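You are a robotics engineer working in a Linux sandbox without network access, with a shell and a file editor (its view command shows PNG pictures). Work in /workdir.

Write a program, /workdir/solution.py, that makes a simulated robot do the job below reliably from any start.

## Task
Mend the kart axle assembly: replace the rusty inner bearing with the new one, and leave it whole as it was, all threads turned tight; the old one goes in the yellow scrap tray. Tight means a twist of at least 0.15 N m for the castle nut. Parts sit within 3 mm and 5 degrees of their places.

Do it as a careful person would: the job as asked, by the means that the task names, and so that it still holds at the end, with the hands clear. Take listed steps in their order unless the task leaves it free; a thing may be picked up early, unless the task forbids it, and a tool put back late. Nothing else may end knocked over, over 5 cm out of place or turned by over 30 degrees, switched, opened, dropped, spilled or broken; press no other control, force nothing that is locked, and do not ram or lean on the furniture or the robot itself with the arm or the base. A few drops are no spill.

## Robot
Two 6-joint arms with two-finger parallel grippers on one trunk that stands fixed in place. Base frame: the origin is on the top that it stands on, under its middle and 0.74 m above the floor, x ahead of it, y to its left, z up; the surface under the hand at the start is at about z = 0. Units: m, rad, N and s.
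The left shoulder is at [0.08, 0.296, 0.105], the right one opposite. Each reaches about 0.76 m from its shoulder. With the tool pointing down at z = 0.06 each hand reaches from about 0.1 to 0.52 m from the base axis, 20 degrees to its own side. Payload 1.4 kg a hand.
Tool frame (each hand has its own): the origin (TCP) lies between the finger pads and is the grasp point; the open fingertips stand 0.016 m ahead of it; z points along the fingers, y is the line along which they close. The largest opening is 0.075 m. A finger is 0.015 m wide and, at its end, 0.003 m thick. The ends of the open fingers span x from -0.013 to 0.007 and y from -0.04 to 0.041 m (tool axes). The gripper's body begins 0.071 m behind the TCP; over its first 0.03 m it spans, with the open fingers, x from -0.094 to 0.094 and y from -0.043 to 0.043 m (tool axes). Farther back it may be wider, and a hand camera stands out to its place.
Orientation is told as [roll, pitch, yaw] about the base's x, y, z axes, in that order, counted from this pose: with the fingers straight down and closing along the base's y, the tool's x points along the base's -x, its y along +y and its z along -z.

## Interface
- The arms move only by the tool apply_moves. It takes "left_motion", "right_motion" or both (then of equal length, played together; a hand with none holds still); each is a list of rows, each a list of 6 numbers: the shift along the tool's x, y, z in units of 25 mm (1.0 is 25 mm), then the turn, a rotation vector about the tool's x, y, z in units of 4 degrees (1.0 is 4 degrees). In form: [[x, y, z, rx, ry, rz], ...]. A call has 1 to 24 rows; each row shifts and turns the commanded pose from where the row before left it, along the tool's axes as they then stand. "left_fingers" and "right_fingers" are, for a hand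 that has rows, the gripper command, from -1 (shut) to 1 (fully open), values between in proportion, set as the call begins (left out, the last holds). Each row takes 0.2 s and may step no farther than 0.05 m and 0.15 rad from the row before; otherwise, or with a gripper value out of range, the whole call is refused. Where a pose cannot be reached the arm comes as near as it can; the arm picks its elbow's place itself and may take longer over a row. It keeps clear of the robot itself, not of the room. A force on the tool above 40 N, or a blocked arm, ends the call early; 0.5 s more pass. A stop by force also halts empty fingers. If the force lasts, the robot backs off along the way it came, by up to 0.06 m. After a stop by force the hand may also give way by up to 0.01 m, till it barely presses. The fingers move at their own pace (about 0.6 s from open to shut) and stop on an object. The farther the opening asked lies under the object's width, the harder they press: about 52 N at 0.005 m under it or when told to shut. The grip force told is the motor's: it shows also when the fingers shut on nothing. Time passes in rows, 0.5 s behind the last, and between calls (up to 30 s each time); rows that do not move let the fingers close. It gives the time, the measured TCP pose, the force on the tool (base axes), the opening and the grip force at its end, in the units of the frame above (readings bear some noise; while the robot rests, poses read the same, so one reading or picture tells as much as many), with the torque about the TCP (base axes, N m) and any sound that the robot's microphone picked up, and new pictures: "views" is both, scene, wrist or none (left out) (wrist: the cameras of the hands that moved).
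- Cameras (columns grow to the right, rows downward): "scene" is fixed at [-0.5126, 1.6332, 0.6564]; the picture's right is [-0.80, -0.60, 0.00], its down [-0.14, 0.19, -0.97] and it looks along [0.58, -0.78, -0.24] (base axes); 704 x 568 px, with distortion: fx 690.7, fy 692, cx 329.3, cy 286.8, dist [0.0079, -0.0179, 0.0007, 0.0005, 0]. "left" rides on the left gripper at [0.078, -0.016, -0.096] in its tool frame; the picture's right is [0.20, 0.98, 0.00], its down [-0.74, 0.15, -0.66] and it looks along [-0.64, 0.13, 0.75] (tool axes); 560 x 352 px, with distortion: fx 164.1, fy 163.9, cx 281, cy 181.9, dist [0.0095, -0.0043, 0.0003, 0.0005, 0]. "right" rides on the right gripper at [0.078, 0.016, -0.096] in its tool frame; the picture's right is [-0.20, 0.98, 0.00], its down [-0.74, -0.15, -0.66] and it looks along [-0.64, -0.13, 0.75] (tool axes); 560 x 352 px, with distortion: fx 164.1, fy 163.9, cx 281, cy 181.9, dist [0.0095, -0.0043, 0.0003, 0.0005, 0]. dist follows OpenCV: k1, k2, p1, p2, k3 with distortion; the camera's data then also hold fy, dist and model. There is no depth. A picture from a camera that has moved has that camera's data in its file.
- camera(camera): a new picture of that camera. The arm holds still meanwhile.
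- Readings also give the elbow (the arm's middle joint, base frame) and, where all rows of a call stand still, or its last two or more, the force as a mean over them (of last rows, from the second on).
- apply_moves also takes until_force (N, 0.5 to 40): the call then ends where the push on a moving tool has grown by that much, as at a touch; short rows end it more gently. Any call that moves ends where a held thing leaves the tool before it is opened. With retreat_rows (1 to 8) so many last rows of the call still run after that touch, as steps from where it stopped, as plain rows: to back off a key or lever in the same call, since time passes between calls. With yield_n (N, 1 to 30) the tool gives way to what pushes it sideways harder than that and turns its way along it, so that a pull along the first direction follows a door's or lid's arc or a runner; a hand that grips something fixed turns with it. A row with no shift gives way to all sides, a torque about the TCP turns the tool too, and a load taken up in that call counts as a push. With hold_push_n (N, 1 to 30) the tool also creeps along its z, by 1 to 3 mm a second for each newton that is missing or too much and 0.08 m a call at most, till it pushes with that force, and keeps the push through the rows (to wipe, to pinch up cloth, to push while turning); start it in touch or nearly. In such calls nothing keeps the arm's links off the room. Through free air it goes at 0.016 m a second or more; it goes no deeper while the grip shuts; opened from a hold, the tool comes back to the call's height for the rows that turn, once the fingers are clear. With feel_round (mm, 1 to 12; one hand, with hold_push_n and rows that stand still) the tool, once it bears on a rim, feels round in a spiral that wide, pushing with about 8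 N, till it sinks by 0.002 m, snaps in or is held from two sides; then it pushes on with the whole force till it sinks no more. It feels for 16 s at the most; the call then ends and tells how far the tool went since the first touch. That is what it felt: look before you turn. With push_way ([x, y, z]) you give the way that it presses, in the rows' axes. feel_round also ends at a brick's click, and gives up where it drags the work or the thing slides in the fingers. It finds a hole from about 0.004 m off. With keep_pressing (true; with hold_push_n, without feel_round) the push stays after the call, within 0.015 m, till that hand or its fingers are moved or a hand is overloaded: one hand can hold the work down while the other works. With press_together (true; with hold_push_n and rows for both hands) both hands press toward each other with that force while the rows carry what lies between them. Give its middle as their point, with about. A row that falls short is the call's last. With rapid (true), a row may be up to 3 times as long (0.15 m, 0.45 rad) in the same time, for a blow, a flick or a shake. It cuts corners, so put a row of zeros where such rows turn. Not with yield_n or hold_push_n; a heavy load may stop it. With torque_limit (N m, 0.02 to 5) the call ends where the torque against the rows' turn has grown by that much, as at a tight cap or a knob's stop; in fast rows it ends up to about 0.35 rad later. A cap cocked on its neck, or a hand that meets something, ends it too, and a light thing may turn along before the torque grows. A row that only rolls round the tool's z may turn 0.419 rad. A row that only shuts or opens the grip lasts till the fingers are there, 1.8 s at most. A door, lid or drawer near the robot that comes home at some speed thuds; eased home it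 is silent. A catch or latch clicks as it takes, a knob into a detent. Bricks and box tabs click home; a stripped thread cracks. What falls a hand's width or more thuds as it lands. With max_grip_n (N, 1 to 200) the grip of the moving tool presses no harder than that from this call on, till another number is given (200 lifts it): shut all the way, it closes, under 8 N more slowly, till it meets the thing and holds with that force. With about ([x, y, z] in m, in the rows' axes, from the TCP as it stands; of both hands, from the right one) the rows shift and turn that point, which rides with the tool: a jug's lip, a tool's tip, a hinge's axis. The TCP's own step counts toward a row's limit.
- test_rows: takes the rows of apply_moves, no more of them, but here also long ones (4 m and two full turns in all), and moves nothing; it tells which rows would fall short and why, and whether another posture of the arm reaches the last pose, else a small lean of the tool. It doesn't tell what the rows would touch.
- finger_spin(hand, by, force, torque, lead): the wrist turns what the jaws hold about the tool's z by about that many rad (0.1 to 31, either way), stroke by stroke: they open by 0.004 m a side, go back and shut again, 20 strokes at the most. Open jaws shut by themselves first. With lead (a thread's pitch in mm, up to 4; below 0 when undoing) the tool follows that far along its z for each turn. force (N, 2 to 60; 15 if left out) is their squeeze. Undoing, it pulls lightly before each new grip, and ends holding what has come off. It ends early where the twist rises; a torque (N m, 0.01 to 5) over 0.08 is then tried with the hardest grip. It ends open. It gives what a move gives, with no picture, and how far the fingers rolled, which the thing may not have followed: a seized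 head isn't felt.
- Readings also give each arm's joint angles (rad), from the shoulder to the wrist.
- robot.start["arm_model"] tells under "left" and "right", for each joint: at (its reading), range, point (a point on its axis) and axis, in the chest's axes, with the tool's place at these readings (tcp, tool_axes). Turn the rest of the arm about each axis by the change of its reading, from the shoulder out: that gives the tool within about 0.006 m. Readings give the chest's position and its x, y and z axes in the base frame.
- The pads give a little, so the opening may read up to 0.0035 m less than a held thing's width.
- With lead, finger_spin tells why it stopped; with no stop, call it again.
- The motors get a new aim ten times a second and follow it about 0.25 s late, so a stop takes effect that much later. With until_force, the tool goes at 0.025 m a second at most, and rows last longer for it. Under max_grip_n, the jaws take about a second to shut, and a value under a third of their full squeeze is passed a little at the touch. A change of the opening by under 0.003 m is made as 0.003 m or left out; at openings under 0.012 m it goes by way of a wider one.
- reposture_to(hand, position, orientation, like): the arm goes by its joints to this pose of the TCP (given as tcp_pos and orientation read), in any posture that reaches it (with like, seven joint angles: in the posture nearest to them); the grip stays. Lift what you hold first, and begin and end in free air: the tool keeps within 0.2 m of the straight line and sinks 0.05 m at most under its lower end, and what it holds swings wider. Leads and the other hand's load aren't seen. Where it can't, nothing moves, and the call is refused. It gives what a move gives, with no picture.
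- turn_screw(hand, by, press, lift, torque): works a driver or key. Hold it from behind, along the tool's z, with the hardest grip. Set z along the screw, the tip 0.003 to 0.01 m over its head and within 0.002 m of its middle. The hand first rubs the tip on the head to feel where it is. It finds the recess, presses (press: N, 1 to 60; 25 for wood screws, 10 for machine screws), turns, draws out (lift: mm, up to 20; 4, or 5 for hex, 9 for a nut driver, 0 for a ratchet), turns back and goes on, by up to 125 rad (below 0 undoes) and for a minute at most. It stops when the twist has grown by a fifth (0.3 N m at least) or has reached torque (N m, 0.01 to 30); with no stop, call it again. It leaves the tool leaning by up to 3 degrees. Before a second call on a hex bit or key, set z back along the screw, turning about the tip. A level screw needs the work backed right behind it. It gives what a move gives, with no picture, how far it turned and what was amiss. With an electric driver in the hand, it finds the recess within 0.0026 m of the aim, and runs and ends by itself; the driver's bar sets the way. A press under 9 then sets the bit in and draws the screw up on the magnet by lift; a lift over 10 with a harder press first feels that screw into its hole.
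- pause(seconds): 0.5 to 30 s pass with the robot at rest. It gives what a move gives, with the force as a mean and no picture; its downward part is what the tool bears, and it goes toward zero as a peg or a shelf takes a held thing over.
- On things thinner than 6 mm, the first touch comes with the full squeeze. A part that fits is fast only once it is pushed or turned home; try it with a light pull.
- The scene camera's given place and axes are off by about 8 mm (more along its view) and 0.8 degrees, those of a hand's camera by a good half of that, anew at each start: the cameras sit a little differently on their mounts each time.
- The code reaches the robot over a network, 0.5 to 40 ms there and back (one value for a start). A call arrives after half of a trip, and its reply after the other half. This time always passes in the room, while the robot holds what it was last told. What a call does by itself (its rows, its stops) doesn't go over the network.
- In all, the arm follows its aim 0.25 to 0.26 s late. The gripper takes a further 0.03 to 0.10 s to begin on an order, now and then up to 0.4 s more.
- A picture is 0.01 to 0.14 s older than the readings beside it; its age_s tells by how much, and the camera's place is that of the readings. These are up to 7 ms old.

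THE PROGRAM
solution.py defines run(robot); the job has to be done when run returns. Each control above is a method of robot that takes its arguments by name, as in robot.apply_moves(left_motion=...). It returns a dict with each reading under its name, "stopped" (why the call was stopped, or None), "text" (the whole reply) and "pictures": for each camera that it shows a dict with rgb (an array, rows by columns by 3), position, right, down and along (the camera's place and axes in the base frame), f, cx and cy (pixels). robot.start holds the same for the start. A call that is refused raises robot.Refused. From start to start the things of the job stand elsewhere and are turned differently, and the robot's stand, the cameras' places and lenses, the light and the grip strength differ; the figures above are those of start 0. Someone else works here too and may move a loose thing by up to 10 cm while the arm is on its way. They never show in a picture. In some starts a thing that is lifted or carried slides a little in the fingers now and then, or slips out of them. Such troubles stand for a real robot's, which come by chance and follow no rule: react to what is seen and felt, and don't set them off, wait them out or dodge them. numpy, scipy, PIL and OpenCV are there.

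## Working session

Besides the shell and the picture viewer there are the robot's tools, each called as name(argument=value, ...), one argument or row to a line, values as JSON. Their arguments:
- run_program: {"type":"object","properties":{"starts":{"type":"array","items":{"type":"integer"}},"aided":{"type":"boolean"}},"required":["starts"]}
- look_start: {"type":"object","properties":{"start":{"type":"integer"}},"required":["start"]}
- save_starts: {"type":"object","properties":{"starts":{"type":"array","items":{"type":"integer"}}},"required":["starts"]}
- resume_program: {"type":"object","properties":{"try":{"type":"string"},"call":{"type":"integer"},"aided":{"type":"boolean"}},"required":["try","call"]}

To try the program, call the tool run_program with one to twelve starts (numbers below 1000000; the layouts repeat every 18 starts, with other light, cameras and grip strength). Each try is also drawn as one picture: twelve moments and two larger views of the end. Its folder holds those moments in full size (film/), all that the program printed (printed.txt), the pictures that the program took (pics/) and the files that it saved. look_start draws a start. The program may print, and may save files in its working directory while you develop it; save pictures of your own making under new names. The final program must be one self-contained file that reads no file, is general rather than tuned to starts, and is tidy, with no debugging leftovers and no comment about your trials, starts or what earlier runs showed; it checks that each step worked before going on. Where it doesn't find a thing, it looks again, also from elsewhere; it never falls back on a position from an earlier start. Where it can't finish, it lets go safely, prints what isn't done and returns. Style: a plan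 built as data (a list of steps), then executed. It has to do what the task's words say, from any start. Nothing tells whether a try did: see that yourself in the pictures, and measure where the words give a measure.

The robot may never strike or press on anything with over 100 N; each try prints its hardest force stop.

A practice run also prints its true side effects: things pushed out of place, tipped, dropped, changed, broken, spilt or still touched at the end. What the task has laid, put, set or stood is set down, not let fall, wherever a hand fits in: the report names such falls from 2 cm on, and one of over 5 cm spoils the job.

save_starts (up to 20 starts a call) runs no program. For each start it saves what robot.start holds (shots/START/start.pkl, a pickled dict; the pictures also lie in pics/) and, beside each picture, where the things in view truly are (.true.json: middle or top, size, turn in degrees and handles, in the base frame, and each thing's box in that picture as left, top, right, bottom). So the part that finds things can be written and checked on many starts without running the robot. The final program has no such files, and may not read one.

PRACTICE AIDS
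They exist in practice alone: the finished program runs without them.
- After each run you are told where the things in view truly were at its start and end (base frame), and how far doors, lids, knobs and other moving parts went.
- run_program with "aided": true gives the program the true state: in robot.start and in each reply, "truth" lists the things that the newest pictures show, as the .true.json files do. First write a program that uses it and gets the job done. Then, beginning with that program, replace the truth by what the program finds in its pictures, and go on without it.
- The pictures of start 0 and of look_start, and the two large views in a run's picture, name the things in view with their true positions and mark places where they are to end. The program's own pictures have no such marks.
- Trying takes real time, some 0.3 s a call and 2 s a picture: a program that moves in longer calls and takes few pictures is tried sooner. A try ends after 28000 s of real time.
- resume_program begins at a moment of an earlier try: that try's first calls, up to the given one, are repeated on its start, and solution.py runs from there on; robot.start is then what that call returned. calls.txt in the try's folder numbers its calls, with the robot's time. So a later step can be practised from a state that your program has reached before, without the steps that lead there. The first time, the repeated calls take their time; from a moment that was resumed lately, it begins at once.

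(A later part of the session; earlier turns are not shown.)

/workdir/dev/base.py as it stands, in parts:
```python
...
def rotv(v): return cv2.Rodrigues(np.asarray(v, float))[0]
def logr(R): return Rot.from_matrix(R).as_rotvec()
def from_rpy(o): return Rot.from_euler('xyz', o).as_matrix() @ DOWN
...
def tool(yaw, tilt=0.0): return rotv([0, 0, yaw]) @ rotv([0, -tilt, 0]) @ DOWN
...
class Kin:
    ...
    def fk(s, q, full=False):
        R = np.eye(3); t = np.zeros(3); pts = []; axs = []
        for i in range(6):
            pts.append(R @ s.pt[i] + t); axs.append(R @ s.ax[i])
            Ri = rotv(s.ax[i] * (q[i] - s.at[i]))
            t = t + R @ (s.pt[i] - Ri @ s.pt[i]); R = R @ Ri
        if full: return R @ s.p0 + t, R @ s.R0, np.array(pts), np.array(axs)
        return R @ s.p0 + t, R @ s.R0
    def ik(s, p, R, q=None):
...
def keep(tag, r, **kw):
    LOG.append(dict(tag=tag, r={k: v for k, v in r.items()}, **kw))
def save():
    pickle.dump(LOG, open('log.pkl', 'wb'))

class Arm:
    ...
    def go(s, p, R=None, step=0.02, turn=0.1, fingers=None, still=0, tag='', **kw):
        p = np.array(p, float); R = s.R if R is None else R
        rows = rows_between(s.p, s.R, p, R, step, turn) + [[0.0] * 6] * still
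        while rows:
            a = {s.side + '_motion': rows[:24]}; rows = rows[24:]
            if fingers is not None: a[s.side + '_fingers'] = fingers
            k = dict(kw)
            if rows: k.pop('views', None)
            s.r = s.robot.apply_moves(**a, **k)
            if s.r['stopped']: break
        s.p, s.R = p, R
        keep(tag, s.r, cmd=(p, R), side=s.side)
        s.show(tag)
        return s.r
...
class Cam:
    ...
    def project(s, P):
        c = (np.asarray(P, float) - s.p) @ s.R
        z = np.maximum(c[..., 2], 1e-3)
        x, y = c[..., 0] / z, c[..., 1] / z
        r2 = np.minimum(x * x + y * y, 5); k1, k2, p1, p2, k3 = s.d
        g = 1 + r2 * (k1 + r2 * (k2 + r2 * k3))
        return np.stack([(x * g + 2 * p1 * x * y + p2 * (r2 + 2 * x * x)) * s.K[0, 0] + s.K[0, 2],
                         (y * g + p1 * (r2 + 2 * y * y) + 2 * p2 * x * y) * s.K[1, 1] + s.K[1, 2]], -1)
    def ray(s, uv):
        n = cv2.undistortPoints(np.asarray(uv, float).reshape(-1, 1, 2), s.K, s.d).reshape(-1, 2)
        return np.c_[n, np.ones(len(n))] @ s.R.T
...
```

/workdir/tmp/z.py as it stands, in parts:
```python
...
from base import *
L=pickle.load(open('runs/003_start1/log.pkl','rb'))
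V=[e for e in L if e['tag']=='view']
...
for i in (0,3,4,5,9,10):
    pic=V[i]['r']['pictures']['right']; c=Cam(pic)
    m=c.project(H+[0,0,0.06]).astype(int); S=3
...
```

View /workdir/tmp/s.png

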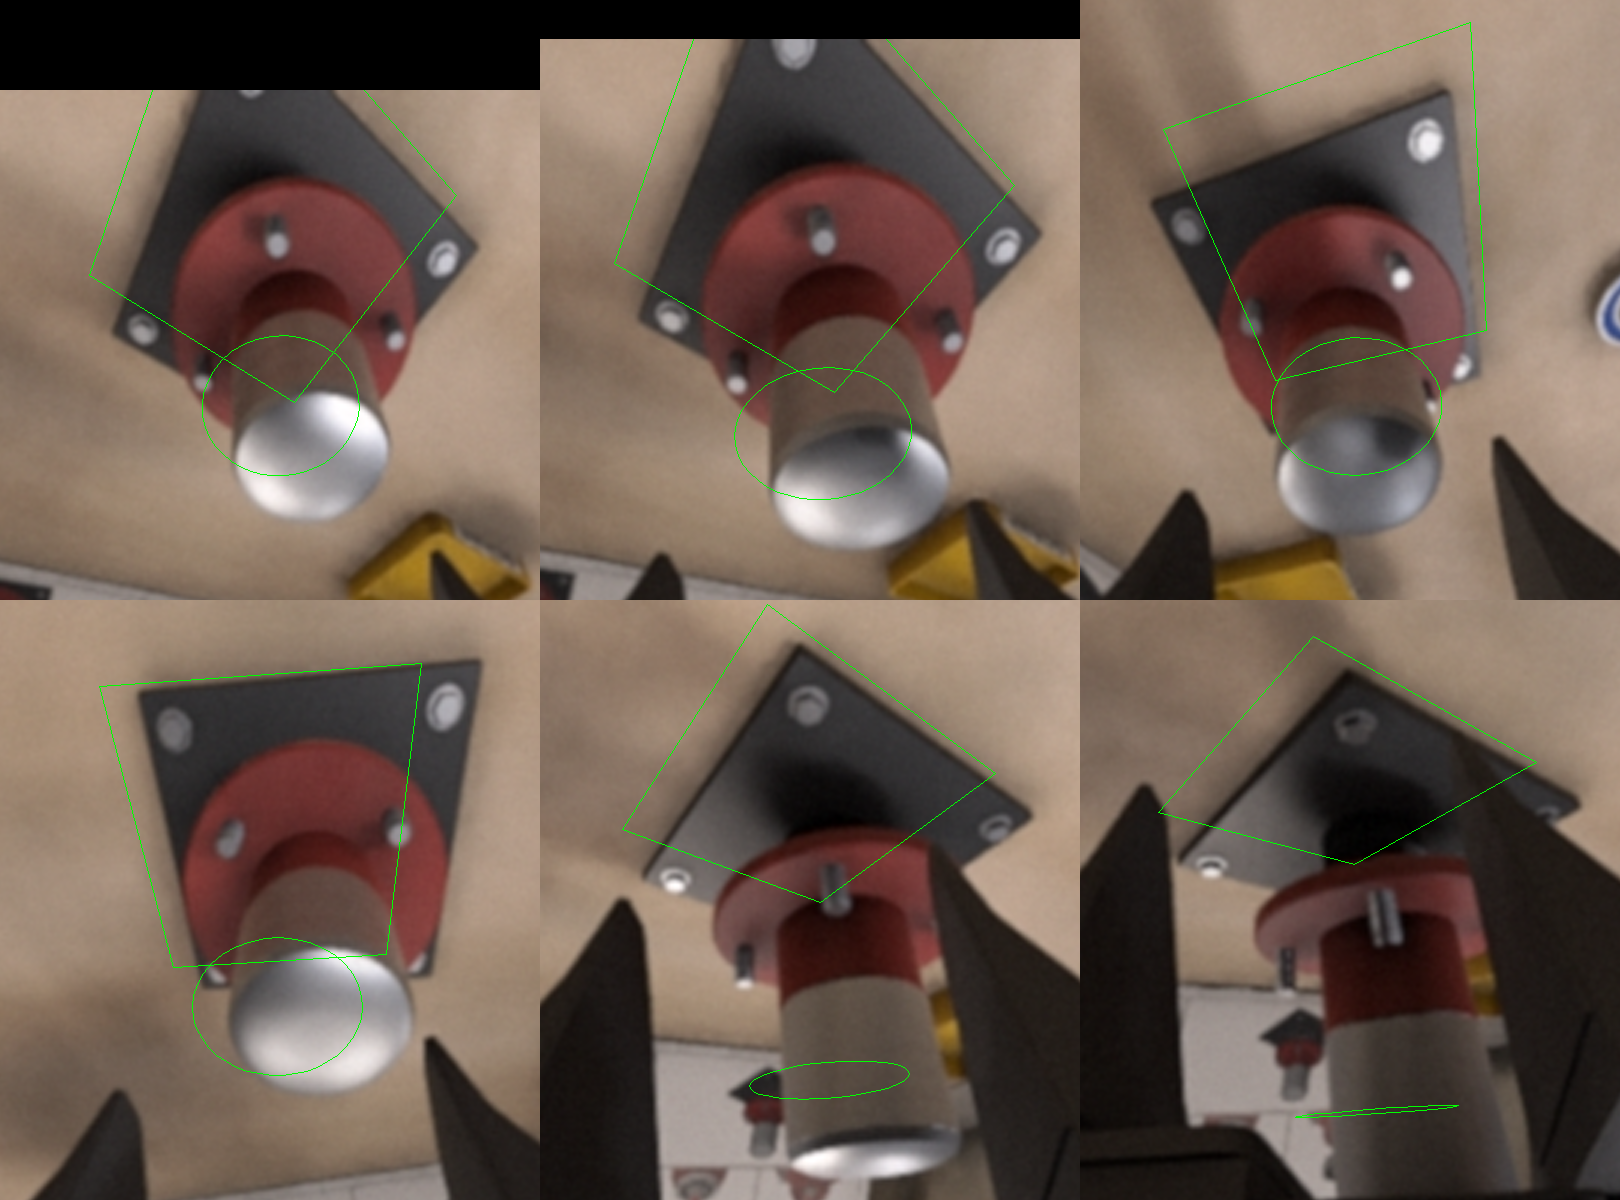

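```bash
cd /workdir; cat > dev/fit.py <<'E'
Z = np.array([0, 0, 1.0])
def edges(img, cam, P, T, w, reach, sigma=0.8):
    """P points, T tangents so that outside is right-hand; returns measured pixel, normal, strength."""
    uv = cam.project(P); t = cam.project(P + T * 1e-4) - uv
    t /= np.linalg.norm(t, axis=1)[:, None] + 1e-12
    n = np.c_[-t[:, 1], t[:, 0]]
    s = np.arange(-reach - 3, reach + 3.01, 0.5)
    prof = 0
    for k in (-1, 0, 1):
        g = (uv + t * k)[:, None, :] + n[:, None, :] * s[None, :, None]
        prof = prof + cv2.remap(img, g[..., 0].astype(np.float32), g[..., 1].astype(np.float32), cv2.INTER_LINEAR, borderMode=cv2.BORDER_REPLICATE) / 3
    from scipy.ndimage import gaussian_filter1d
    d = gaussian_filter1d(prof, sigma * 2, axis=1, order=1) * 2
    d = np.linalg.norm(d, axis=2) if w is None else d @ np.asarray(w, np.float32)
    core = d[:, 6:-6] * np.exp(-0.5 * (s[6:-6] / (reach * 1.2)) ** 2)
    k = core.argmax(1) + 6; i = np.arange(len(k))
    for _ in range(2):
        k = np.clip(k + (d[i, k + 1] > d[i, k]) - (d[i, k - 1] > d[i, k]), 2, len(s) - 3)
    a, b, c = d[i, k - 1], d[i, k], d[i, k + 1]
    off = s[k] + 0.25 * (a - c) / np.minimum(a - 2 * b + c, -1e-6)
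    ok = (b >= a) & (b >= c) & (uv[:, 0] > 3) & (uv[:, 1] > 3) & (uv[:, 0] < img.shape[1] - 4) & (uv[:, 1] < img.shape[0] - 4)
    return uv + n * off[:, None], n, b * ok

def hidden(eye, P, solids, pad=0.002):
    """solids: (x,y,r,z0,z1) upright cylinders"""
    out = np.zeros(len(P), bool); d = eye - P
    for x, y, r, z0, z1 in solids:
        dz = np.where(np.abs(d[:, 2]) < 1e-9, 1e-9, d[:, 2])
        ta, tb = (z0 - pad - P[:, 2]) / dz, (z1 + pad - P[:, 2]) / dz
        lo, hi = np.maximum(np.minimum(ta, tb), 0), np.minimum(np.maximum(ta, tb), 1)
        o = P[:, :2] - [x, y]
        t = np.clip(-(o * d[:, :2]).sum(1) / ((d[:, :2] ** 2).sum(1) + 1e-12), lo, np.maximum(hi, lo))
        out |= (hi > lo) & (np.linalg.norm(o + d[:, :2] * t[:, None], axis=1) < r + pad)
    return out
E
cat > tmp/cal1.py <<'E'
import sys; sys.path.insert(0,'dev')
from base import *
exec(open('dev/fit.py').read())
def model(g,H,eye):
    a,t,zf0,zf1,rf=g[:5]
    P=[];T=[];K=[]
    for k in range(4):
        nx=np.array([math.cos(k*np.pi/2),math.sin(k*np.pi/2),0]); tx=np.cross(Z,nx)
        z=0 if (eye-H)@nx>0.065 else t
        for u in np.linspace(-0.92,0.92,24): P.append(H+nx*a+tx*a*u+Z*z);T.append(tx);K.append(0)
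    for an in np.linspace(0,2*np.pi,72,endpoint=False):
        nx=np.array([math.cos(an),math.sin(an),0])
        z=zf0 if (eye-H)@nx>0.05 else zf1
        P.append(H+nx*rf+Z*z);T.append(np.cross(Z,nx));K.append(1)
    return np.array(P),np.array(T),np.array(K)
FM=np.zeros((352,560),np.uint8)
cv2.fillPoly(FM,[np.array([[226,165],[205,190],[110,300],[110,352],[460,352],[456,260],[360,175],[326,145],[322,160],[345,260],[345,285],[243,285],[238,180]])],1)
def meas(img,c,g,H,reach,mask=None):
    P,T,K=model(g,H,c.p)
    up=[(H[0],H[1],0.027,0.05,0.136)]
    hid=np.where(K==0,hidden(c.p,P,up+[(H[0],H[1],0.05,g[2],g[3])],0.004),hidden(c.p,P,up))
    m0,n0,s0=edges(img,c,P,T,(1,0,-0.5),reach); m1,n1,s1=edges(img,c,P,T,(-1,1.25,0),reach)
    m=np.where(K[:,None]==0,m0,m1); s=np.where(K==0,s0,s1)
    ok=~hid&(s>4)
    if mask is not None:
        uv=np.clip(c.project(P).astype(int),0,[559,351]); ok&=mask[uv[:,1],uv[:,0]]==0
    return ok,m,n0,s
def moved(c,x): return Cam(c.pic,c.p+x[:3],rotv(x[3:6])@c.R)
def coarse(img,c,g,H,mask=None,rng=45):
    P,T,K=model(g,H,c.p)
    up=[(H[0],H[1],0.027,0.05,0.136)]
    hid=np.where(K==0,hidden(c.p,P,up+[(H[0],H[1],0.05,g[2],g[3])],0.004),hidden(c.p,P,up))
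    uv=c.project(P); t=c.project(P+T*1e-4)-uv; t/=np.linalg.norm(t,axis=1)[:,None]; n=np.c_[-t[:,1],t[:,0]]
    G=[]
    for w in ((1,0,-0.5),(-1,1.25,0)):
        f=cv2.GaussianBlur(img@np.float32(w),(0,0),2.5); G.append(np.pad(np.stack(np.gradient(f)[::-1],-1),((400,400),(400,400),(0,0))))
    S=np.zeros((2*rng+1,2*rng+1))
    for i in np.where(~hid)[0]:
        u,v=np.clip(np.round(uv[i]).astype(int),-300,800)+400
        pa=G[K[i]][v-rng:v+rng+1,u-rng:u+rng+1]
        if pa.shape[:2]==S.shape: S+=np.clip(pa@n[i],-5,6)
    dv,du=np.array(np.unravel_index(S.argmax(),S.shape))-rng
    m=c.project(H+Z*0.02); a,b=c.ray([m,m+[du,dv]]); w=np.cross(b/np.linalg.norm(b),a/np.linalg.norm(a))
    return np.r_[0,0,0,w]
def fitall(items,g,free):
    for reach in (8,5,3,2,2):
        M=[meas(it['img'],moved(it['c'],it['x']),g,it['H'],reach,it['mask']) for it in items]
        def res1(x,it,m,g):
            c=moved(it['c'],x); P,T,K=model(g,it['H'],c.p); ok,mm,n,s=m
            return np.r_[((c.project(P)-mm)*n).sum(1)[ok],x/np.r_[[0.1]*3,[0.4]*3]]
        for it,m in zip(items,M):
            r=least_squares(res1,it['x'],args=(it,m,g),loss='cauchy',f_scale=reach*0.15,x_scale=0.01); it['x']=r.x; it['rms']=np.median(np.abs(r.fun))*1.48; it['m']=m
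            it['sd']=np.sqrt(np.diag(np.linalg.inv(r.jac.T@r.jac)))*0.15
        if free and reach<=3:
            def res(v):
                gg=g.copy(); gg[free]=v[:len(free)]
                return np.concatenate([res1(v[len(free)+6*i:][:6],it,m,gg) for i,(it,m) in enumerate(zip(items,M))])
            r=least_squares(res,np.r_[g[free],np.concatenate([it['x'] for it in items])],loss='cauchy',f_scale=0.3,x_scale=0.01,max_nfev=8)
            g[free]=r.x[:len(free)]
            for i,it in enumerate(items): it['x']=r.x[len(free)+6*i:][:6]
            print('g',np.round(g*1000,2))
    return g
if __name__=='__main__':
    L=pickle.load(open('runs/003_start1/log.pkl','rb'))
    g=np.array([0.06,0.006,0.044,0.052,0.05]); H=np.array([0.265,-0.07,0]); items=[]
    for e in L:
        if e['tag']!='view': continue
        pic=e['r']['pictures']['right']; c=Cam(pic); img=pic['rgb'].astype(np.float32)
        items.append(dict(img=img,c=c,H=H,mask=FM,x=coarse(img,c,g,H,FM),r=e['r']))
    g=fitall(items,g,[0,1,2,3])
    out=[]
    for it in items:
        print(np.round(it['x'][:3]*1000,1),np.round(np.degrees(it['x'][3:]),2),round(it['rms'],2),it['m'][0].sum(),np.round(it['sd'][:3]*1000,1),np.round(np.degrees(it['sd'][3:]),2))
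        c=moved(it['c'],it['x']); im=cv2.resize(it['img'][:,:,::-1].astype(np.uint8),None,fx=2,fy=2)
        for p in c.project(model(g,H,c.p)[0])[it['m'][0]]: cv2.circle(im,tuple(((p+.5)*2).astype(int)),1,(0,255,0),-1)
        out.append(im[:400,380:780])
    cv2.imwrite('tmp/s.png',np.vstack([np.hstack(out[i:i+4]) for i in (0,4,8)]))
E
time python3 tmp/cal1.py
```

```text
g [60.86  7.88 45.13 49.39 50.  ]
g [60.9   7.8  45.13 49.3  50.  ]
g [60.88  7.91 45.22 49.36 50.  ]
[  3.9  -6.9 -12.9] [-1.49  2.64 -1.16] 0.15 96 [0.3 0.3 0.2] [0.07 0.06 0.05]
[  5.5  -5.2 -12.1] [-2.    2.8  -1.33] 0.13 48 [0.7 0.5 0.3] [0.12 0.16 0.05]
[  6.   -5.2 -12.4] [-1.64  2.83 -1.07] 0.12 111 [0.3 0.4 0.2] [0.08 0.08 0.05]
[  5.4  -6.3 -12.8] [-1.6   2.68 -1.05] 0.15 98 [0.2 0.3 0.2] [0.06 0.05 0.05]
[ -2.8  -6.3 -11.7] [-2.34  2.44 -1.95] 0.18 107 [0.3 0.3 0.2] [0.08 0.08 0.05]
[ 11.1  -5.2 -12.1] [-2.57  2.79 -1.18] 0.17 100 [0.2 0.3 0.2] [0.08 0.06 0.05]
[  9.4  -8.3 -11.5] [-2.74  2.57 -1.19] 0.14 110 [0.3 0.3 0.2] [0.07 0.07 0.05]
[  1.4  -1.4 -11.1] [-1.34  2.87 -1.4 ] 0.19 100 [0.3 0.4 0.2] [0.09 0.06 0.06]
[  7.3  -4.3 -11.4] [-1.94  2.58 -1.55] 0.11 95 [0.4 0.4 0.2] [0.1  0.09 0.06]
[11.2 -4.9 -9. ] [-2.28  4.37 -0.5 ] 0.2 92 [0.3 0.3 0.2] [0.08 0.09 0.09]
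[ 9.5 -6.4 -8.2] [-1.95  4.08 -0.44] 0.12 77 [0.2 0.4 0.2] [0.14 0.08 0.09]
[  7.6  -4.8 -12.1] [-1.82  3.25 -0.81] 0.13 109 [0.4 0.4 0.3] [0.08 0.09 0.06]
real	1m16.132s
user	1m16.568s
sys	0m0.339s
```

View /workdir/tmp/s.png

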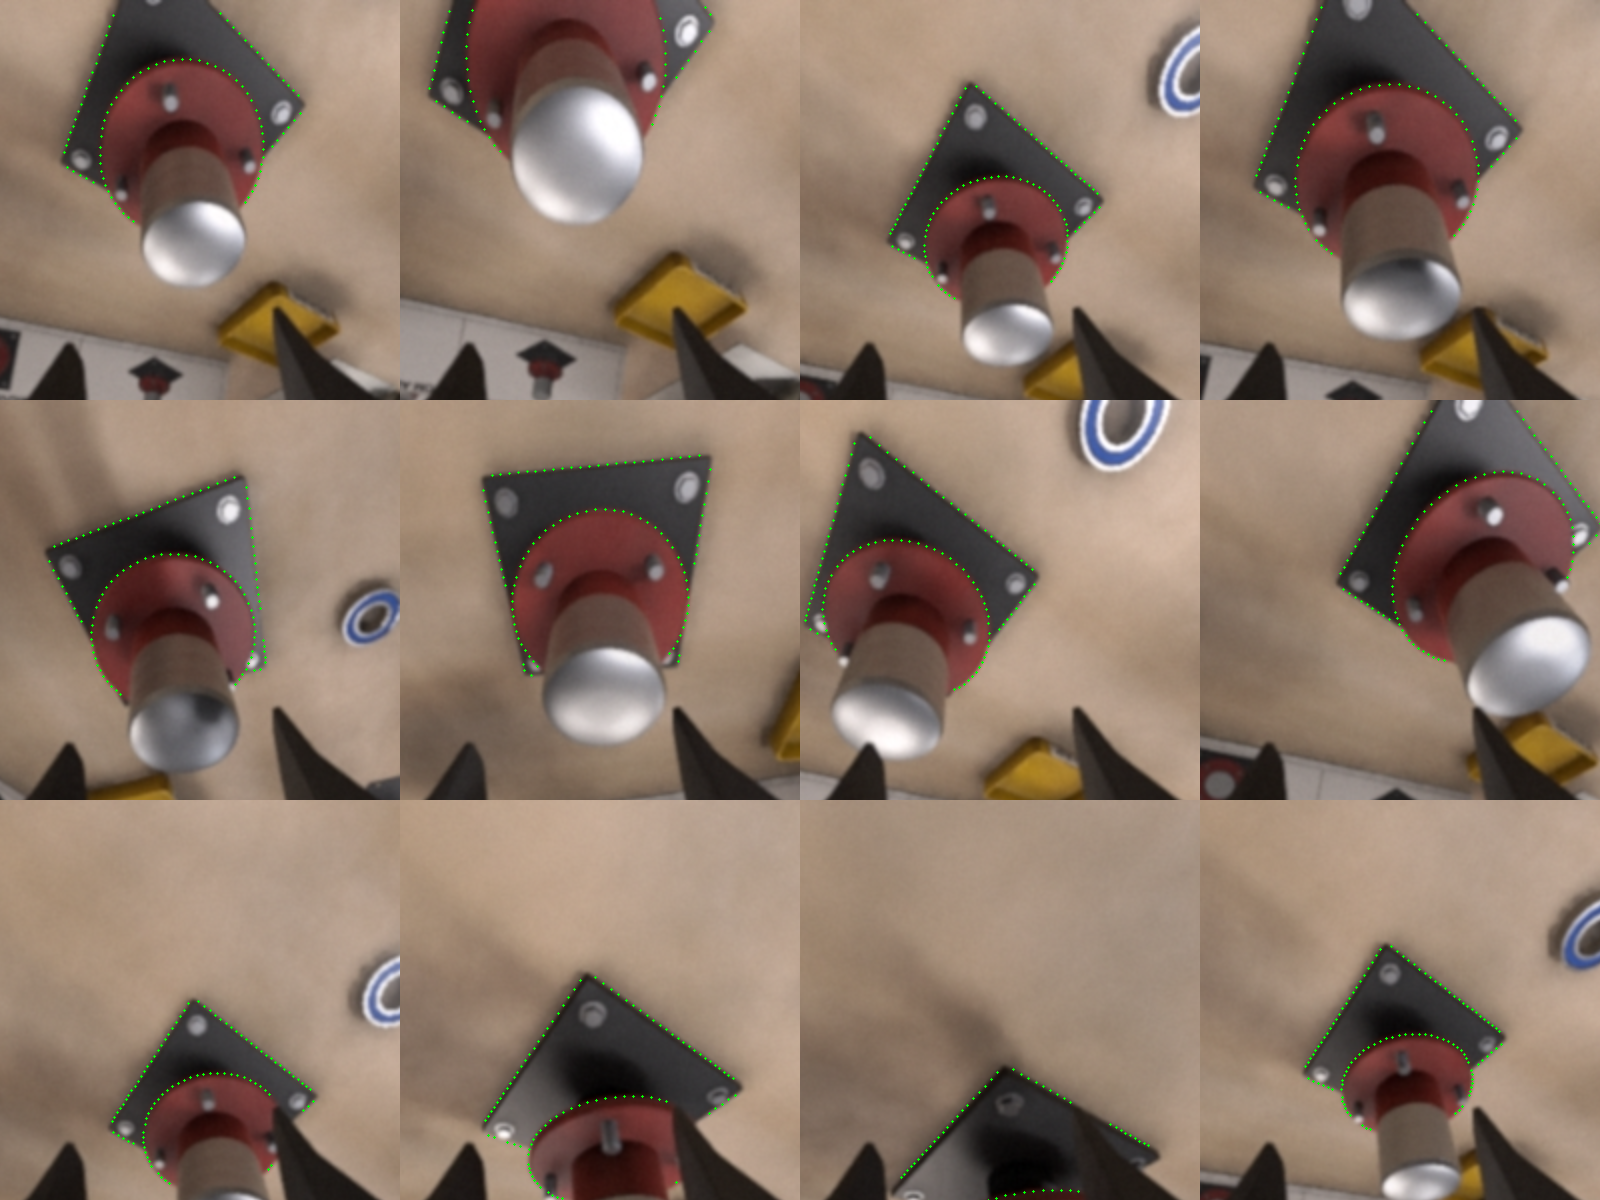

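```bash
cd /workdir; cat > dev/e2.py <<'E'
def run(robot):
    keep('start', robot.start)
    H = np.array([t for t in robot.start['truth'] if t['name']=='kart hub'][0]['centre']); H[2]=0
    a = Arm(robot, 'right')
    az = math.atan2(H[1]+0.3, H[0]-0.06)
    u = np.array([math.cos(az), math.sin(az), 0]); v = np.array([-u[1], u[0], 0]); Z = np.array([0,0,1.])
    a.go([0.32,-0.3,0.19], tool(0,0.3), tag='up')
    p0, R0 = H-u*0.03+Z*0.18, tool(az, 0.26)
    a.go(p0, R0, views='wrist', tag='view')
    q0,_ = a.kin.ik(p0,R0)
    for j in range(6):
        for d in (0.06,0.04,0,-0.06,-0.04,0):
            q=q0.copy(); q[j]+=d
            a.go(*a.kin.fk(q), views='wrist', tag='view')
    rng=np.random.default_rng(0); n=0
    while n<24:
        p=H+u*rng.uniform(-0.07,0.02)+v*rng.uniform(-0.06,0.06)+Z*rng.uniform(0.165,0.22)
        R=tool(az+rng.uniform(-0.7,0.7),rng.uniform(0,0.4))@rotv([rng.uniform(-.15,.15),0,0])
        if a.kin.ik(p,R)[1]>0.03:
            a.go(p,R,views='wrist',tag='view'); n+=1
    a.go(p0-Z*0.01, tool(az,0.1), tag='x')
    for f in (0.5,0,-0.5,-1,1):
        a.go(a.p, fingers=f, still=3, views='wrist', tag='fingers')
    save()
E
sed -i "s/        s.show(tag)/        if tag and tag != 'view': s.show(tag)/" dev/base.py
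cat dev/base.py dev/e2.py > solution.py
```

```text
(no output)
```

run_program(
  starts=[1,6],
  aided=true,
)

```text
start 1: the program ran to its end; ended at 84 s after 68 calls; force stops 0; side effects: none; picture: runs/004_start1/film.png
truly, at the start (base frame, m): new bearing middle [0.124, -0.026, 0.006], turned 114.0 degrees; kart hub middle [0.265, -0.07, 0.066], turned -90.0 degrees; dust cap middle [0.265, -0.07, 0.11], turned -90.0 degrees; yellow scrap tray top [0.37, 0.15, 0.004], turned -90.0 degrees; yellow scrap tray middle [0.37, 0.15, 0.014], turned -90.0 degrees; new spark plug middle [0.288, 0.565, 0.049], turned 180.0 degrees; reed block middle [0.222, 0.565, 0.027], turned 180.0 degrees; carton leaflet middle [0.49, -0.571, 0.133], turned 0.0 degrees; parts block middle [0.21, 0.565, 0.013], turned 180.0 degrees; motor leaflet middle [0.59, 0.391, 0.133], turned 180.0 degrees; small carburetor middle [0.135, 0.565, 0.064], turned 180.0 degrees; kart axle leaflet middle [0.601, -0.028, 0.133], turned -79.0 degrees; filter dish middle [0.3, 0.665, 0.006], turned 180.0 degrees; pleated filter middle [0.21, 0.665, 0.014], turned 180.0 degrees; filter cover middle [0.12, 0.655, 0.005], turned 180.0 degrees
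truly, at the end (base frame, m): new bearing middle [0.124, -0.026, 0.006], turned 114.0 degrees; kart hub middle [0.265, -0.07, 0.066], turned -90.0 degrees; dust cap middle [0.265, -0.07, 0.11], turned -90.0 degrees; yellow scrap tray top [0.37, 0.15, 0.004], turned -90.0 degrees; yellow scrap tray middle [0.37, 0.15, 0.014], turned -90.0 degrees; new spark plug middle [0.288, 0.565, 0.049], turned 180.0 degrees; reed block middle [0.222, 0.565, 0.027], turned 180.0 degrees; parts block middle [0.21, 0.565, 0.013], turned 180.0 degrees; motor leaflet middle [0.59, 0.391, 0.133], turned 180.0 degrees; small carburetor middle [0.135, 0.565, 0.064], turned 180.0 degrees; kart axle leaflet middle [0.601, -0.028, 0.133], turned -79.0 degrees; filter dish middle [0.3, 0.665, 0.006], turned 180.0 degrees; pleated filter middle [0.21, 0.665, 0.014], turned 180.0 degrees; filter cover middle [0.12, 0.655, 0.005], turned 180.0 degrees
up t 1.8 cmd [ 0.32 -0.3   0.19] err mm [ 0.5  2.3 -0.7] deg [ 0.1  0.7 -0.1] F [4.5, 1.6, 3.5] w 0.075 
x t 76.1 cmd [ 0.245  -0.0924  0.17  ] err mm [ 1.1  0.6 -1.1] deg [-0.1  0.3  0.1] F [2.9, 2.2, 0.7] w 0.075 
fingers t 77.7 cmd [ 0.245  -0.0924  0.17  ] err mm [ 1.   0.4 -1.1] deg [0.1 0.2 0.3] F [1.8, 1.6, 0.9] w 0.0561 
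fingers t 79.2 cmd [ 0.245  -0.0924  0.17  ] err mm [-0.3 -0.3 -1.2] deg [-0.3  0.4  0.3] F [-0.5, 0.0, -0.4] w 0.038 
fingers t 80.7 cmd [ 0.245  -0.0924  0.17  ] err mm [-0.1 -0.  -1.2] deg [-0.2  0.3  0.3] F [0.9, 0.9, 1.1] w 0.0189 
fingers t 82.2 cmd [ 0.245  -0.0924  0.17  ] err mm [-0.   0.1 -1.2] deg [-0.2  0.2  0.3] F [0.8, 1.7, 0.5] w 0.0 
fingers t 84.0 cmd [ 0.245  -0.0924  0.17  ] err mm [-0.   0.1 -1.2] deg [-0.2  0.2  0.3] F [2.4, 1.4, 0.1] w 0.0748

start 6: the program ran to its end; ended at 85 s after 68 calls; force stops 0; side effects: none; picture: runs/004_start6/film.png
truly, at the start (base frame, m): new bearing middle [0.203, -0.173, 0.006], turned 59.0 degrees; kart hub middle [0.215, -0.02, 0.066], turned -90.0 degrees; dust cap middle [0.215, -0.02, 0.11], turned -90.0 degrees; yellow scrap tray top [0.32, 0.2, 0.004], turned -90.0 degrees; yellow scrap tray middle [0.32, 0.2, 0.014], turned -90.0 degrees; motor leaflet middle [0.54, 0.441, 0.133], turned 180.0 degrees; carton leaflet middle [0.44, -0.521, 0.133], turned 0.0 degrees; kart axle leaflet middle [0.52, -0.041, 0.133], turned -98.0 degrees; new spark plug middle [0.238, 0.615, 0.049], turned 180.0 degrees; reed block middle [0.172, 0.615, 0.027], turned 180.0 degrees; parts block middle [0.16, 0.615, 0.013], turned 180.0 degrees; finned cylinder middle [0.653, 0.626, 0.026], turned -174.0 degrees; small carburetor middle [0.085, 0.615, 0.064], turned 180.0 degrees
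truly, at the end (base frame, m): new bearing middle [0.203, -0.173, 0.006], turned 59.0 degrees; kart hub middle [0.215, -0.02, 0.066], turned -90.0 degrees; dust cap middle [0.215, -0.02, 0.11], turned -90.0 degrees; yellow scrap tray top [0.32, 0.2, 0.004], turned -90.0 degrees; yellow scrap tray middle [0.32, 0.2, 0.014], turned -90.0 degrees; motor leaflet middle [0.54, 0.441, 0.133], turned 180.0 degrees; kart axle leaflet middle [0.52, -0.041, 0.133], turned -98.0 degrees; new spark plug middle [0.238, 0.615, 0.049], turned 180.0 degrees; reed block middle [0.172, 0.615, 0.027], turned 180.0 degrees; parts block middle [0.16, 0.615, 0.013], turned 180.0 degrees; finned cylinder middle [0.653, 0.626, 0.026], turned -174.0 degrees; small carburetor middle [0.085, 0.615, 0.064], turned 180.0 degrees
up t 1.8 cmd [ 0.32 -0.3   0.19] err mm [ 2.   1.9 -0.3] deg [0.1 0.2 0.2] F [3.2, 1.5, 1.7] w 0.0751 
x t 77.0 cmd [ 0.2005 -0.0462  0.17  ] err mm [ 2.   1.7 -1.2] deg [0.2 0.2 0.2] F [0.2, -1.0, -1.3] w 0.0751 
fingers t 78.6 cmd [ 0.2005 -0.0462  0.17  ] err mm [ 2.1  1.2 -1.2] deg [0.2 0.2 0.2] F [0.9, 2.0, 1.4] w 0.056 
fingers t 80.1 cmd [ 0.2005 -0.0462  0.17  ] err mm [ 1.9  1.2 -1.2] deg [-0.  -0.1  0.1] F [0.9, 0.7, 1.2] w 0.0371 
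fingers t 81.6 cmd [ 0.2005 -0.0462  0.17  ] err mm [ 1.9  1.  -0.9] deg [ 0.1 -0.   0.2] F [1.5, 1.1, -0.3] w 0.0191 
fingers t 83.2 cmd [ 0.2005 -0.0462  0.17  ] err mm [ 1.8  1.1 -0.9] deg [ 0.1 -0.   0.2] F [0.9, 1.1, 0.4] w 0.0 
fingers t 84.9 cmd [ 0.2005 -0.0462  0.17  ] err mm [ 1.9  1.  -0.9] deg [ 0.1 -0.   0.2] F [0.6, 0.4, -0.5] w 0.0751
```

```bash
cd /workdir; cat > tmp/cal2.py <<'E'
import sys; sys.path.insert(0,'dev'); sys.path.insert(0,'tmp')
import cal1
from cal1 import *
def fit1(img,c,g,H,mask):
    x=coarse(img,c,g,H,mask)
    for reach in (8,5,3,2,2):
        cc=moved(c,x); ok,m,n,s=meas(img,cc,g,H,reach,mask); P=model(g,H,cc.p)[0][ok]; m=m[ok]; n=n[ok]
        r=least_squares(lambda x: np.r_[((moved(c,x).project(P)-m)*n).sum(1),x/np.r_[[0.1]*3,[0.4]*3]],x,loss='cauchy',f_scale=reach*0.15,x_scale=0.01,max_nfev=15); x=r.x
    return x,r.jac.T@r.jac/0.15**2,np.median(np.abs(r.fun))*1.48
if __name__=='__main__':
  for run in sys.argv[1:]:
    L=pickle.load(open(f'runs/{run}/log.pkl','rb'))
    g=np.array([0.06088,0.0079,0.0452,0.04936,0.05])*0.06/0.06088
    H=np.array([t for t in L[0]['r']['truth'] if t['name']=='kart hub'][0]['centre']); H[2]=0
    k=Kin(L[0]['r'],'right'); D=[]
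    for e in L:
        if e['tag'] not in('view',): continue
        r=e['r']; pic=r['pictures']['right']; c=Cam(pic); img=pic['rgb'].astype(np.float32)
        x,I,rms=fit1(img,c,g,H,FM)
        q=np.array(r['right_joint angles'])[J]; p,R=np.array(r['right_tcp_pos']),from_rpy(r['right_orientation'])
        qc=k.ik(*e['cmd'],q)[0]
        _,_,pts,axs=k.fk(q,True)
        Jm=np.vstack([np.cross(axs,c.p-pts).T,axs.T])
        D.append(dict(x=x,I=I,rms=rms,q=q,qc=qc,Jm=Jm,p=p,R=R,cp=c.p,F=r['right_force'],Tq=r['right_ft_torque']))
    pickle.dump((D,L[0]['r']),open(f'tmp/{run}.pkl','wb'))
    print(run)
    for i,d in enumerate(D[:37]):
        print(i,np.round(np.degrees(np.linalg.solve(d['Jm'],d['x'])),2),'trail',np.round(np.degrees(d['q']-d['qc']),2),round(d['rms'],2))
E
python3 - <<'E'
import re
s=open('/workdir/dev/base.py').read()
if 'set_printoptions' not in s:
    s=s.replace("DOWN =","np.set_printoptions(suppress=True, linewidth=200)\nDOWN =",1); open('/workdir/dev/base.py','w').write(s)
E
time python3 tmp/cal2.py 004_start1 004_start6 | head -39
```

```text
004_start1
0 [-2.6   1.54  3.3  -1.49 -1.28 -1.05] trail [-0.02 -0.21  0.18  0.05  0.4   0.76] 0.13
1 [-2.82  1.34  3.52 -1.46 -1.38 -1.25] trail [-0.08 -0.03  0.    0.05  0.4   0.65] 0.13
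2 [-2.49  1.43  3.44 -1.49 -1.4  -1.27] trail [ 0.61 -0.15  0.   -0.07  0.4   0.36] 0.12
3 [-2.34  1.17  3.74 -1.78 -1.39 -1.11] trail [ 0.38 -0.2   0.17 -0.07  0.29  0.36] 0.13
4 [-2.17  1.48  3.39 -1.71 -1.26 -0.88] trail [ 0.61 -0.32  0.41 -0.07  0.29  0.25] 0.13
5 [-2.53  1.5   3.42 -1.7  -1.25 -0.86] trail [ 0.09 -0.21  0.29  0.05  0.29  0.36] 0.15
6 [-2.62  1.51  3.33 -1.55 -1.3  -1.04] trail [-0.02 -0.15  0.18  0.05  0.29  0.36] 0.13
7 [-2.36  1.43  3.31 -1.65 -1.09 -1.01] trail [-0.19 -0.66  0.41 -0.07  0.11  0.13] 0.15
8 [-2.31  1.66  3.08 -1.4  -1.02 -0.9 ] trail [-0.19  0.48  0.18  0.16  0.11 -0.04] 0.15
9 [-2.45  1.45  3.47 -1.64 -1.32 -1.02] trail [-0.14  0.25  0.18  0.04  0.29  0.08] 0.15
10 [-2.45  1.26  3.76 -1.73 -1.36 -1.12] trail [-0.14  0.2   0.01  0.16  0.29  0.13] 0.14
11 [-2.48  0.85  3.92 -1.85 -1.4  -1.12] trail [-0.19 -0.55  0.06 -0.07  0.11  0.08] 0.15
12 [-2.3   1.34  3.53 -1.66 -1.13 -0.95] trail [-0.19 -0.43  0.18 -0.18 -0.    0.08] 0.12
13 [-2.43  1.8   3.03 -1.49 -1.18 -1.16] trail [-0.19 -0.21 -0.45  0.05 -0.11  0.08] 0.12
14 [-2.57  1.55  3.29 -1.58 -1.28 -1.1 ] trail [-0.02 -0.03  0.18  0.16  0.11  0.08] 0.12
15 [-2.36  1.58  3.3  -1.48 -1.15 -0.93] trail [-0.14 -0.03  0.69  0.05 -0.    0.08] 0.12
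16 [-2.27  0.88  4.18 -1.81 -1.27 -0.91] trail [-0.19  0.08  0.63  0.05  0.11 -0.04] 0.13
17 [-2.21  1.36  3.5  -1.51 -1.12 -0.79] trail [-0.14  0.08  0.18 -0.18  0.11  0.08] 0.17
18 [-2.48  1.51  3.3  -1.49 -1.16 -0.92] trail [-0.02  0.08 -0.34  0.05  0.11  0.08] 0.14
19 [-2.61  1.42  3.6  -1.73 -1.21 -1.2 ] trail [-0.02 -0.03 -0.11 -0.18 -0.11  0.14] 0.12
20 [-2.36  1.46  3.46 -1.53 -1.1  -1.03] trail [-0.19 -0.03  0.    0.16 -0.11  0.08] 0.15
21 [-2.33  1.26  3.55 -1.66 -1.24 -0.99] trail [-0.14  0.08  0.01  0.22  0.    0.08] 0.13
22 [-2.37  1.23  3.55 -1.67 -1.22 -0.83] trail [-0.14  0.08  0.01  0.39  0.17 -0.04] 0.14
23 [-2.31  1.28  3.51 -1.67 -1.28 -0.93] trail [-0.19 -0.03  0.   -0.58  0.11 -0.04] 0.14
24 [-2.37  1.46  3.43 -1.62 -1.1  -0.94] trail [-0.02  0.08  0.01 -0.47  0.    0.08] 0.15
25 [-2.68  1.21  3.77 -1.96 -1.42 -1.12] trail [-0.02  0.08 -0.11 -0.18 -0.23  0.08] 0.16
26 [-2.61  1.25  3.66 -1.84 -1.22 -1.09] trail [ 0.09  0.08 -0.11 -0.24  0.4   0.13] 0.15
27 [-2.4   1.45  3.42 -1.58 -1.22 -1.06] trail [-0.13  0.08  0.   -0.24  0.17  0.08] 0.13
28 [-2.2   1.74  2.99 -1.14 -0.97 -0.9 ] trail [-0.19  0.08  0.   -0.24  0.34  0.08] 0.13
29 [-2.42  1.75  3.03 -1.22 -1.35 -0.93] trail [-0.02  0.08  0.01 -0.18 -0.34  0.08] 0.13
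30 [-2.38  1.46  3.37 -1.54 -1.34 -0.91] trail [-0.02  0.19  0.01 -0.07 -0.4   0.08] 0.12
31 [-2.52  1.64  3.25 -1.47 -1.32 -1.14] trail [-0.13  0.2   0.   -0.18 -0.4  -0.5 ] 0.12
32 [-2.46  1.63  3.17 -1.44 -1.24 -0.98] trail [-0.14  0.19  0.01 -0.07 -0.29  0.36] 0.13
33 [-2.28  1.43  3.44 -1.57 -1.17 -0.87] trail [-0.13  0.08  0.01 -0.18 -0.29  0.36] 0.12
34 [-2.33  1.4   3.49 -1.67 -1.24 -0.84] trail [-0.14  0.19  0.01 -0.07 -0.23  0.42] 0.13
35 [-2.31  1.46  3.36 -1.51 -1.21 -0.9 ] trail [-0.13  0.2   0.   -0.07 -0.23 -0.32] 0.15
36 [-2.37  1.4   3.47 -1.61 -1.16 -0.99] trail [-0.02  0.2   0.   -0.18 -0.11 -0.32] 0.14
004_start6
real	0m14.420s
user	0m13.321s
sys	0m1.008s
```

```bash
cd /workdir; cat > tmp/cal3.py <<'E'
import sys; sys.path.insert(0,'dev')
from base import *
Z=np.array([0,0,1.])
def grav(k,q):
    p,R,pts,axs=k.fk(q,True)
    # point masses: (position, mass, first joint index that does not carry it)
    ms=[((pts[1]+pts[2])/2,1.2,2),((pts[2]+pts[3])/2,1.0,3),((pts[3]+pts[4])/2,0.45,4),(pts[5],0.4,5),(p+R@[-0.03,0,-0.09],0.6,6)]
    return np.array([sum(np.cross(c-pts[j],-Z*9.81*m)@axs[j] for c,m,n in ms if j<n) for j in range(6)])
for run in sys.argv[1:]:
    D,st=pickle.load(open(f'tmp/{run}.pkl','rb')); k=Kin(st,'right')
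    print(run,'fk err',np.abs([k.fk(d['q'])[0]-d['p'] for d in D]).max()*1000, 'tau',np.round(grav(k,D[0]['q']),2))
    prev=D[0]['q']; sg=np.zeros(6)
    for d in D:
        dq=d['q']-prev; sg=np.clip(sg+dq/0.003,-1,1); d['sg']=sg.copy(); prev=d['q']; d['tau']=grav(k,d['q'])
    def pred(v,d):
        q=d['q']; dq=v[:6]+v[12:18]*(d['tau']-D[0]['tau'])+v[18:24]*d['sg']+v[24:30]*(q-D[0]['q'])
        p0,R0=k.fk(q); p,R=k.fk(q+dq); m=R0.T@(d['cp']-p0)
        return np.r_[p+R@(m+v[6:9])-d['cp']+v[30:33],logr(rotv(v[33:36])@R@rotv(v[9:12])@R0.T)]
    for name,free in [('off',list(range(6))),('off+mount',list(range(12))),('+world',list(range(12))+list(range(30,36))),('+sag',list(range(18))),('+back',list(range(12))+list(range(18,24))),('+scale',list(range(12))+list(range(24,30))),('sag+back',list(range(24))),('all',list(range(30)))]:
        sig=np.r_[[0.05]*6,[0.004]*3,[0.008]*3,[0.02]*6,[0.01]*6,[0.03]*6,[0.01]*3,[0.01]*3]
        def res(u):
            v=np.zeros(36); v[free]=u
            return np.concatenate([np.linalg.cholesky(np.linalg.inv(np.linalg.inv(d['I'])+np.diag([1e-4]*3+[5e-4]*3)**2)).T@(pred(v,d)-d['x']) for d in D[1:]]+[u/sig[free]])
        r=least_squares(res,np.zeros(len(free)),x_scale=0.01,max_nfev=6); v=np.zeros(36); v[free]=r.x
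        E=np.array([pred(v,d)-d['x'] for d in D[1:]])
        Et=np.array([e[:3]+np.cross(e[3:],d['p']-d['cp']) for e,d in zip(E,D[1:])])
        print(name,'chi',round(np.sqrt(np.mean(r.fun**2)),2),'tcp mm',np.round(Et.std(0)*1000,2),'deg',np.round(np.degrees(E[:,3:].std(0)),2))
        print('    off',np.round(np.degrees(v[:6]),2),'mount',np.round(v[6:9]*1000,1),np.round(np.degrees(v[9:12]),2),*[(n,np.round(np.degrees(v[a:a+6]),2)) for n,a in (('sag',12),('back',18),('scale',24),('world',30)) if a in free])
E
time python3 tmp/cal3.py 004_start1 004_start6
```

```text
004_start1 fk err 0.6865911281486586 tau [ 0.    4.85  5.09  0.38 -0.    0.  ]
off chi 12.09 tcp mm [3.84 2.66 1.  ] deg [0.23 0.23 0.23]
    off [-1.95  1.59  3.14 -1.31 -0.6  -0.46] mount [0. 0. 0.] [0. 0. 0.]
off+mount chi 6.98 tcp mm [1.57 1.92 0.61] deg [0.22 0.36 0.22]
    off [-1.91 -0.23  2.23  1.49  0.11  0.39] mount [-7.9 -1.7 14.1] [-0.95 -0.12 -0.89]
+world chi 2.99 tcp mm [0.88 0.65 0.44] deg [0.17 0.25 0.22]
    off [ 0.1  -1.26  0.1   5.83 -1.43  1.42] mount [-9.1  4.1  6.7] [ 0.21  0.09 -0.48] ('world', array([ 1.16, -0.14, -1.34,  0.73, -1.38, -0.57]))
+sag chi 6.49 tcp mm [1.41 1.87 0.55] deg [0.28 0.34 0.23]
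    off [-2.07  0.25  0.78  2.66  0.04  0.28] mount [-6.2 -1.1 18.4] [-0.94 -0.34 -0.93] ('sag', array([-0.  , -0.14, -0.93,  2.07,  0.92, -2.69]))
+back chi 6.06 tcp mm [1.34 1.56 0.6 ] deg [0.24 0.35 0.25]
    off [-1.89 -0.16  2.29  1.42  0.24 -0.3 ] mount [-8.  -0.3 13.8] [-1.11 -0.12 -0.23] ('back', array([-0.26, -0.12, -0.07, -0.06, -0.06, -0.1 ]))
+scale chi 5.71 tcp mm [1.3  1.39 0.54] deg [0.22 0.33 0.28]
    off [-1.94 -0.42  4.68 -0.89 -0.01 -0.68] mount [-9.5  0.2  4.4] [-0.88 -0.02  0.11] ('scale', array([-2.82, -2.97, -2.23,  0.14,  0.23, -0.51]))
sag+back chi 5.64 tcp mm [1.23 1.49 0.55] deg [0.28 0.32 0.25]
    off [-2.05  0.26  0.97  2.5   0.11 -0.37] mount [-6.5  0.2 17.8] [-1.03 -0.32 -0.33] ('sag', array([-0.  , -0.12, -0.77,  1.92,  1.01, -3.5 ])) ('back', array([-0.26, -0.09, -0.05, -0.01, -0.06, -0.1 ]))
all chi 5.01 tcp mm [1.18 1.19 0.46] deg [0.24 0.3  0.26]
    off [-2.04 -0.31  3.57  0.47  0.04 -0.72] mount [-9.5  0.6  9.5] [-0.97 -0.4   0.02] ('sag', array([ 0.  , -1.37,  1.4 ,  1.56, -5.58, -4.29])) ('back', array([-0.16, -0.1 , -0.01, -0.  , -0.04, -0.08])) ('scale', array([-1.96,  9.15, -1.24,  2.5 , -3.15, -0.29]))
004_start6 fk err 0.8312806012139851 tau [ 0.    5.13  5.09  0.38  0.   -0.  ]
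off chi 5.79 tcp mm [1.35 1.08 1.01] deg [0.28 0.26 0.23]
    off [ 1.27 -2.96  4.89 -3.82  1.66  3.86] mount [0. 0. 0.] [0. 0. 0.]
off+mount chi 4.06 tcp mm [1.12 1.17 0.67] deg [0.34 0.24 0.24]
    off [ 0.97 -1.59  3.63 -3.49  0.72  4.2 ] mount [ 5.4 -0.5 -1. ] [ 1.02 -0.57 -0.56]
+world chi 2.9 tcp mm [0.85 0.73 0.43] deg [0.2  0.22 0.23]
    off [ 0.64 -0.96  0.1   0.2   0.47  2.73] mount [ 1.2  0.5 -6.7] [ 0.21  0.07 -0.36] ('world', array([-0.16,  0.09, -1.16,  0.95, -1.32, -1.16]))
+sag chi 3.45 tcp mm [0.99 0.98 0.49] deg [0.35 0.2  0.23]
    off [ 0.95 -1.97  2.74 -2.42  0.69  4.09] mount [ 4.8 -0.2  4.5] [ 1.07 -0.46 -0.48] ('sag', array([-0.  ,  0.14, -0.58,  1.43,  3.5 , -1.5 ]))
+back chi 3.57 tcp mm [0.8  1.2  0.65] deg [0.33 0.23 0.21]
    off [ 0.97 -1.67  3.81 -3.62  0.74  3.85] mount [ 4.9  0.3 -1.3] [ 1.   -0.52 -0.26] ('back', array([-0.14, -0.03, -0.05, -0.03, -0.06, -0.08]))
+scale chi 2.99 tcp mm [0.77 0.9  0.43] deg [0.34 0.19 0.17]
    off [ 1.03 -2.16  3.67 -3.14  0.65  3.9 ] mount [ 3.2 -0.   1.7] [ 1.12 -0.48 -0.23] ('scale', array([-1.  , -0.72, -1.87, -1.49, -2.06, -0.4 ]))
sag+back chi 2.95 tcp mm [0.66 1.04 0.48] deg [0.34 0.19 0.2 ]
    off [ 0.97 -1.98  2.71 -2.39  0.71  3.84] mount [4.7 0.4 4.7] [ 1.04 -0.43 -0.26] ('sag', array([ 0.  ,  0.16, -0.51,  1.4 ,  3.42, -0.76])) ('back', array([-0.15, -0.05, -0.02, -0.01, -0.06, -0.09]))
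all chi 2.57 tcp mm [0.61 0.89 0.4 ] deg [0.34 0.19 0.15]
    off [ 1.   -2.17  3.23 -2.77  0.67  3.82] mount [3.6 0.3 3.6] [ 1.1  -0.4  -0.21] ('sag', array([-0.  , -0.42,  0.37,  0.57,  0.53, -0.64])) ('back', array([-0.13, -0.05,  0.01, -0.01, -0.05, -0.06])) ('scale', array([-0.23,  3.1 , -1.51, -0.68, -1.56, -0.36]))
real	0m53.949s
user	0m55.104s
sys	0m0.089s
```

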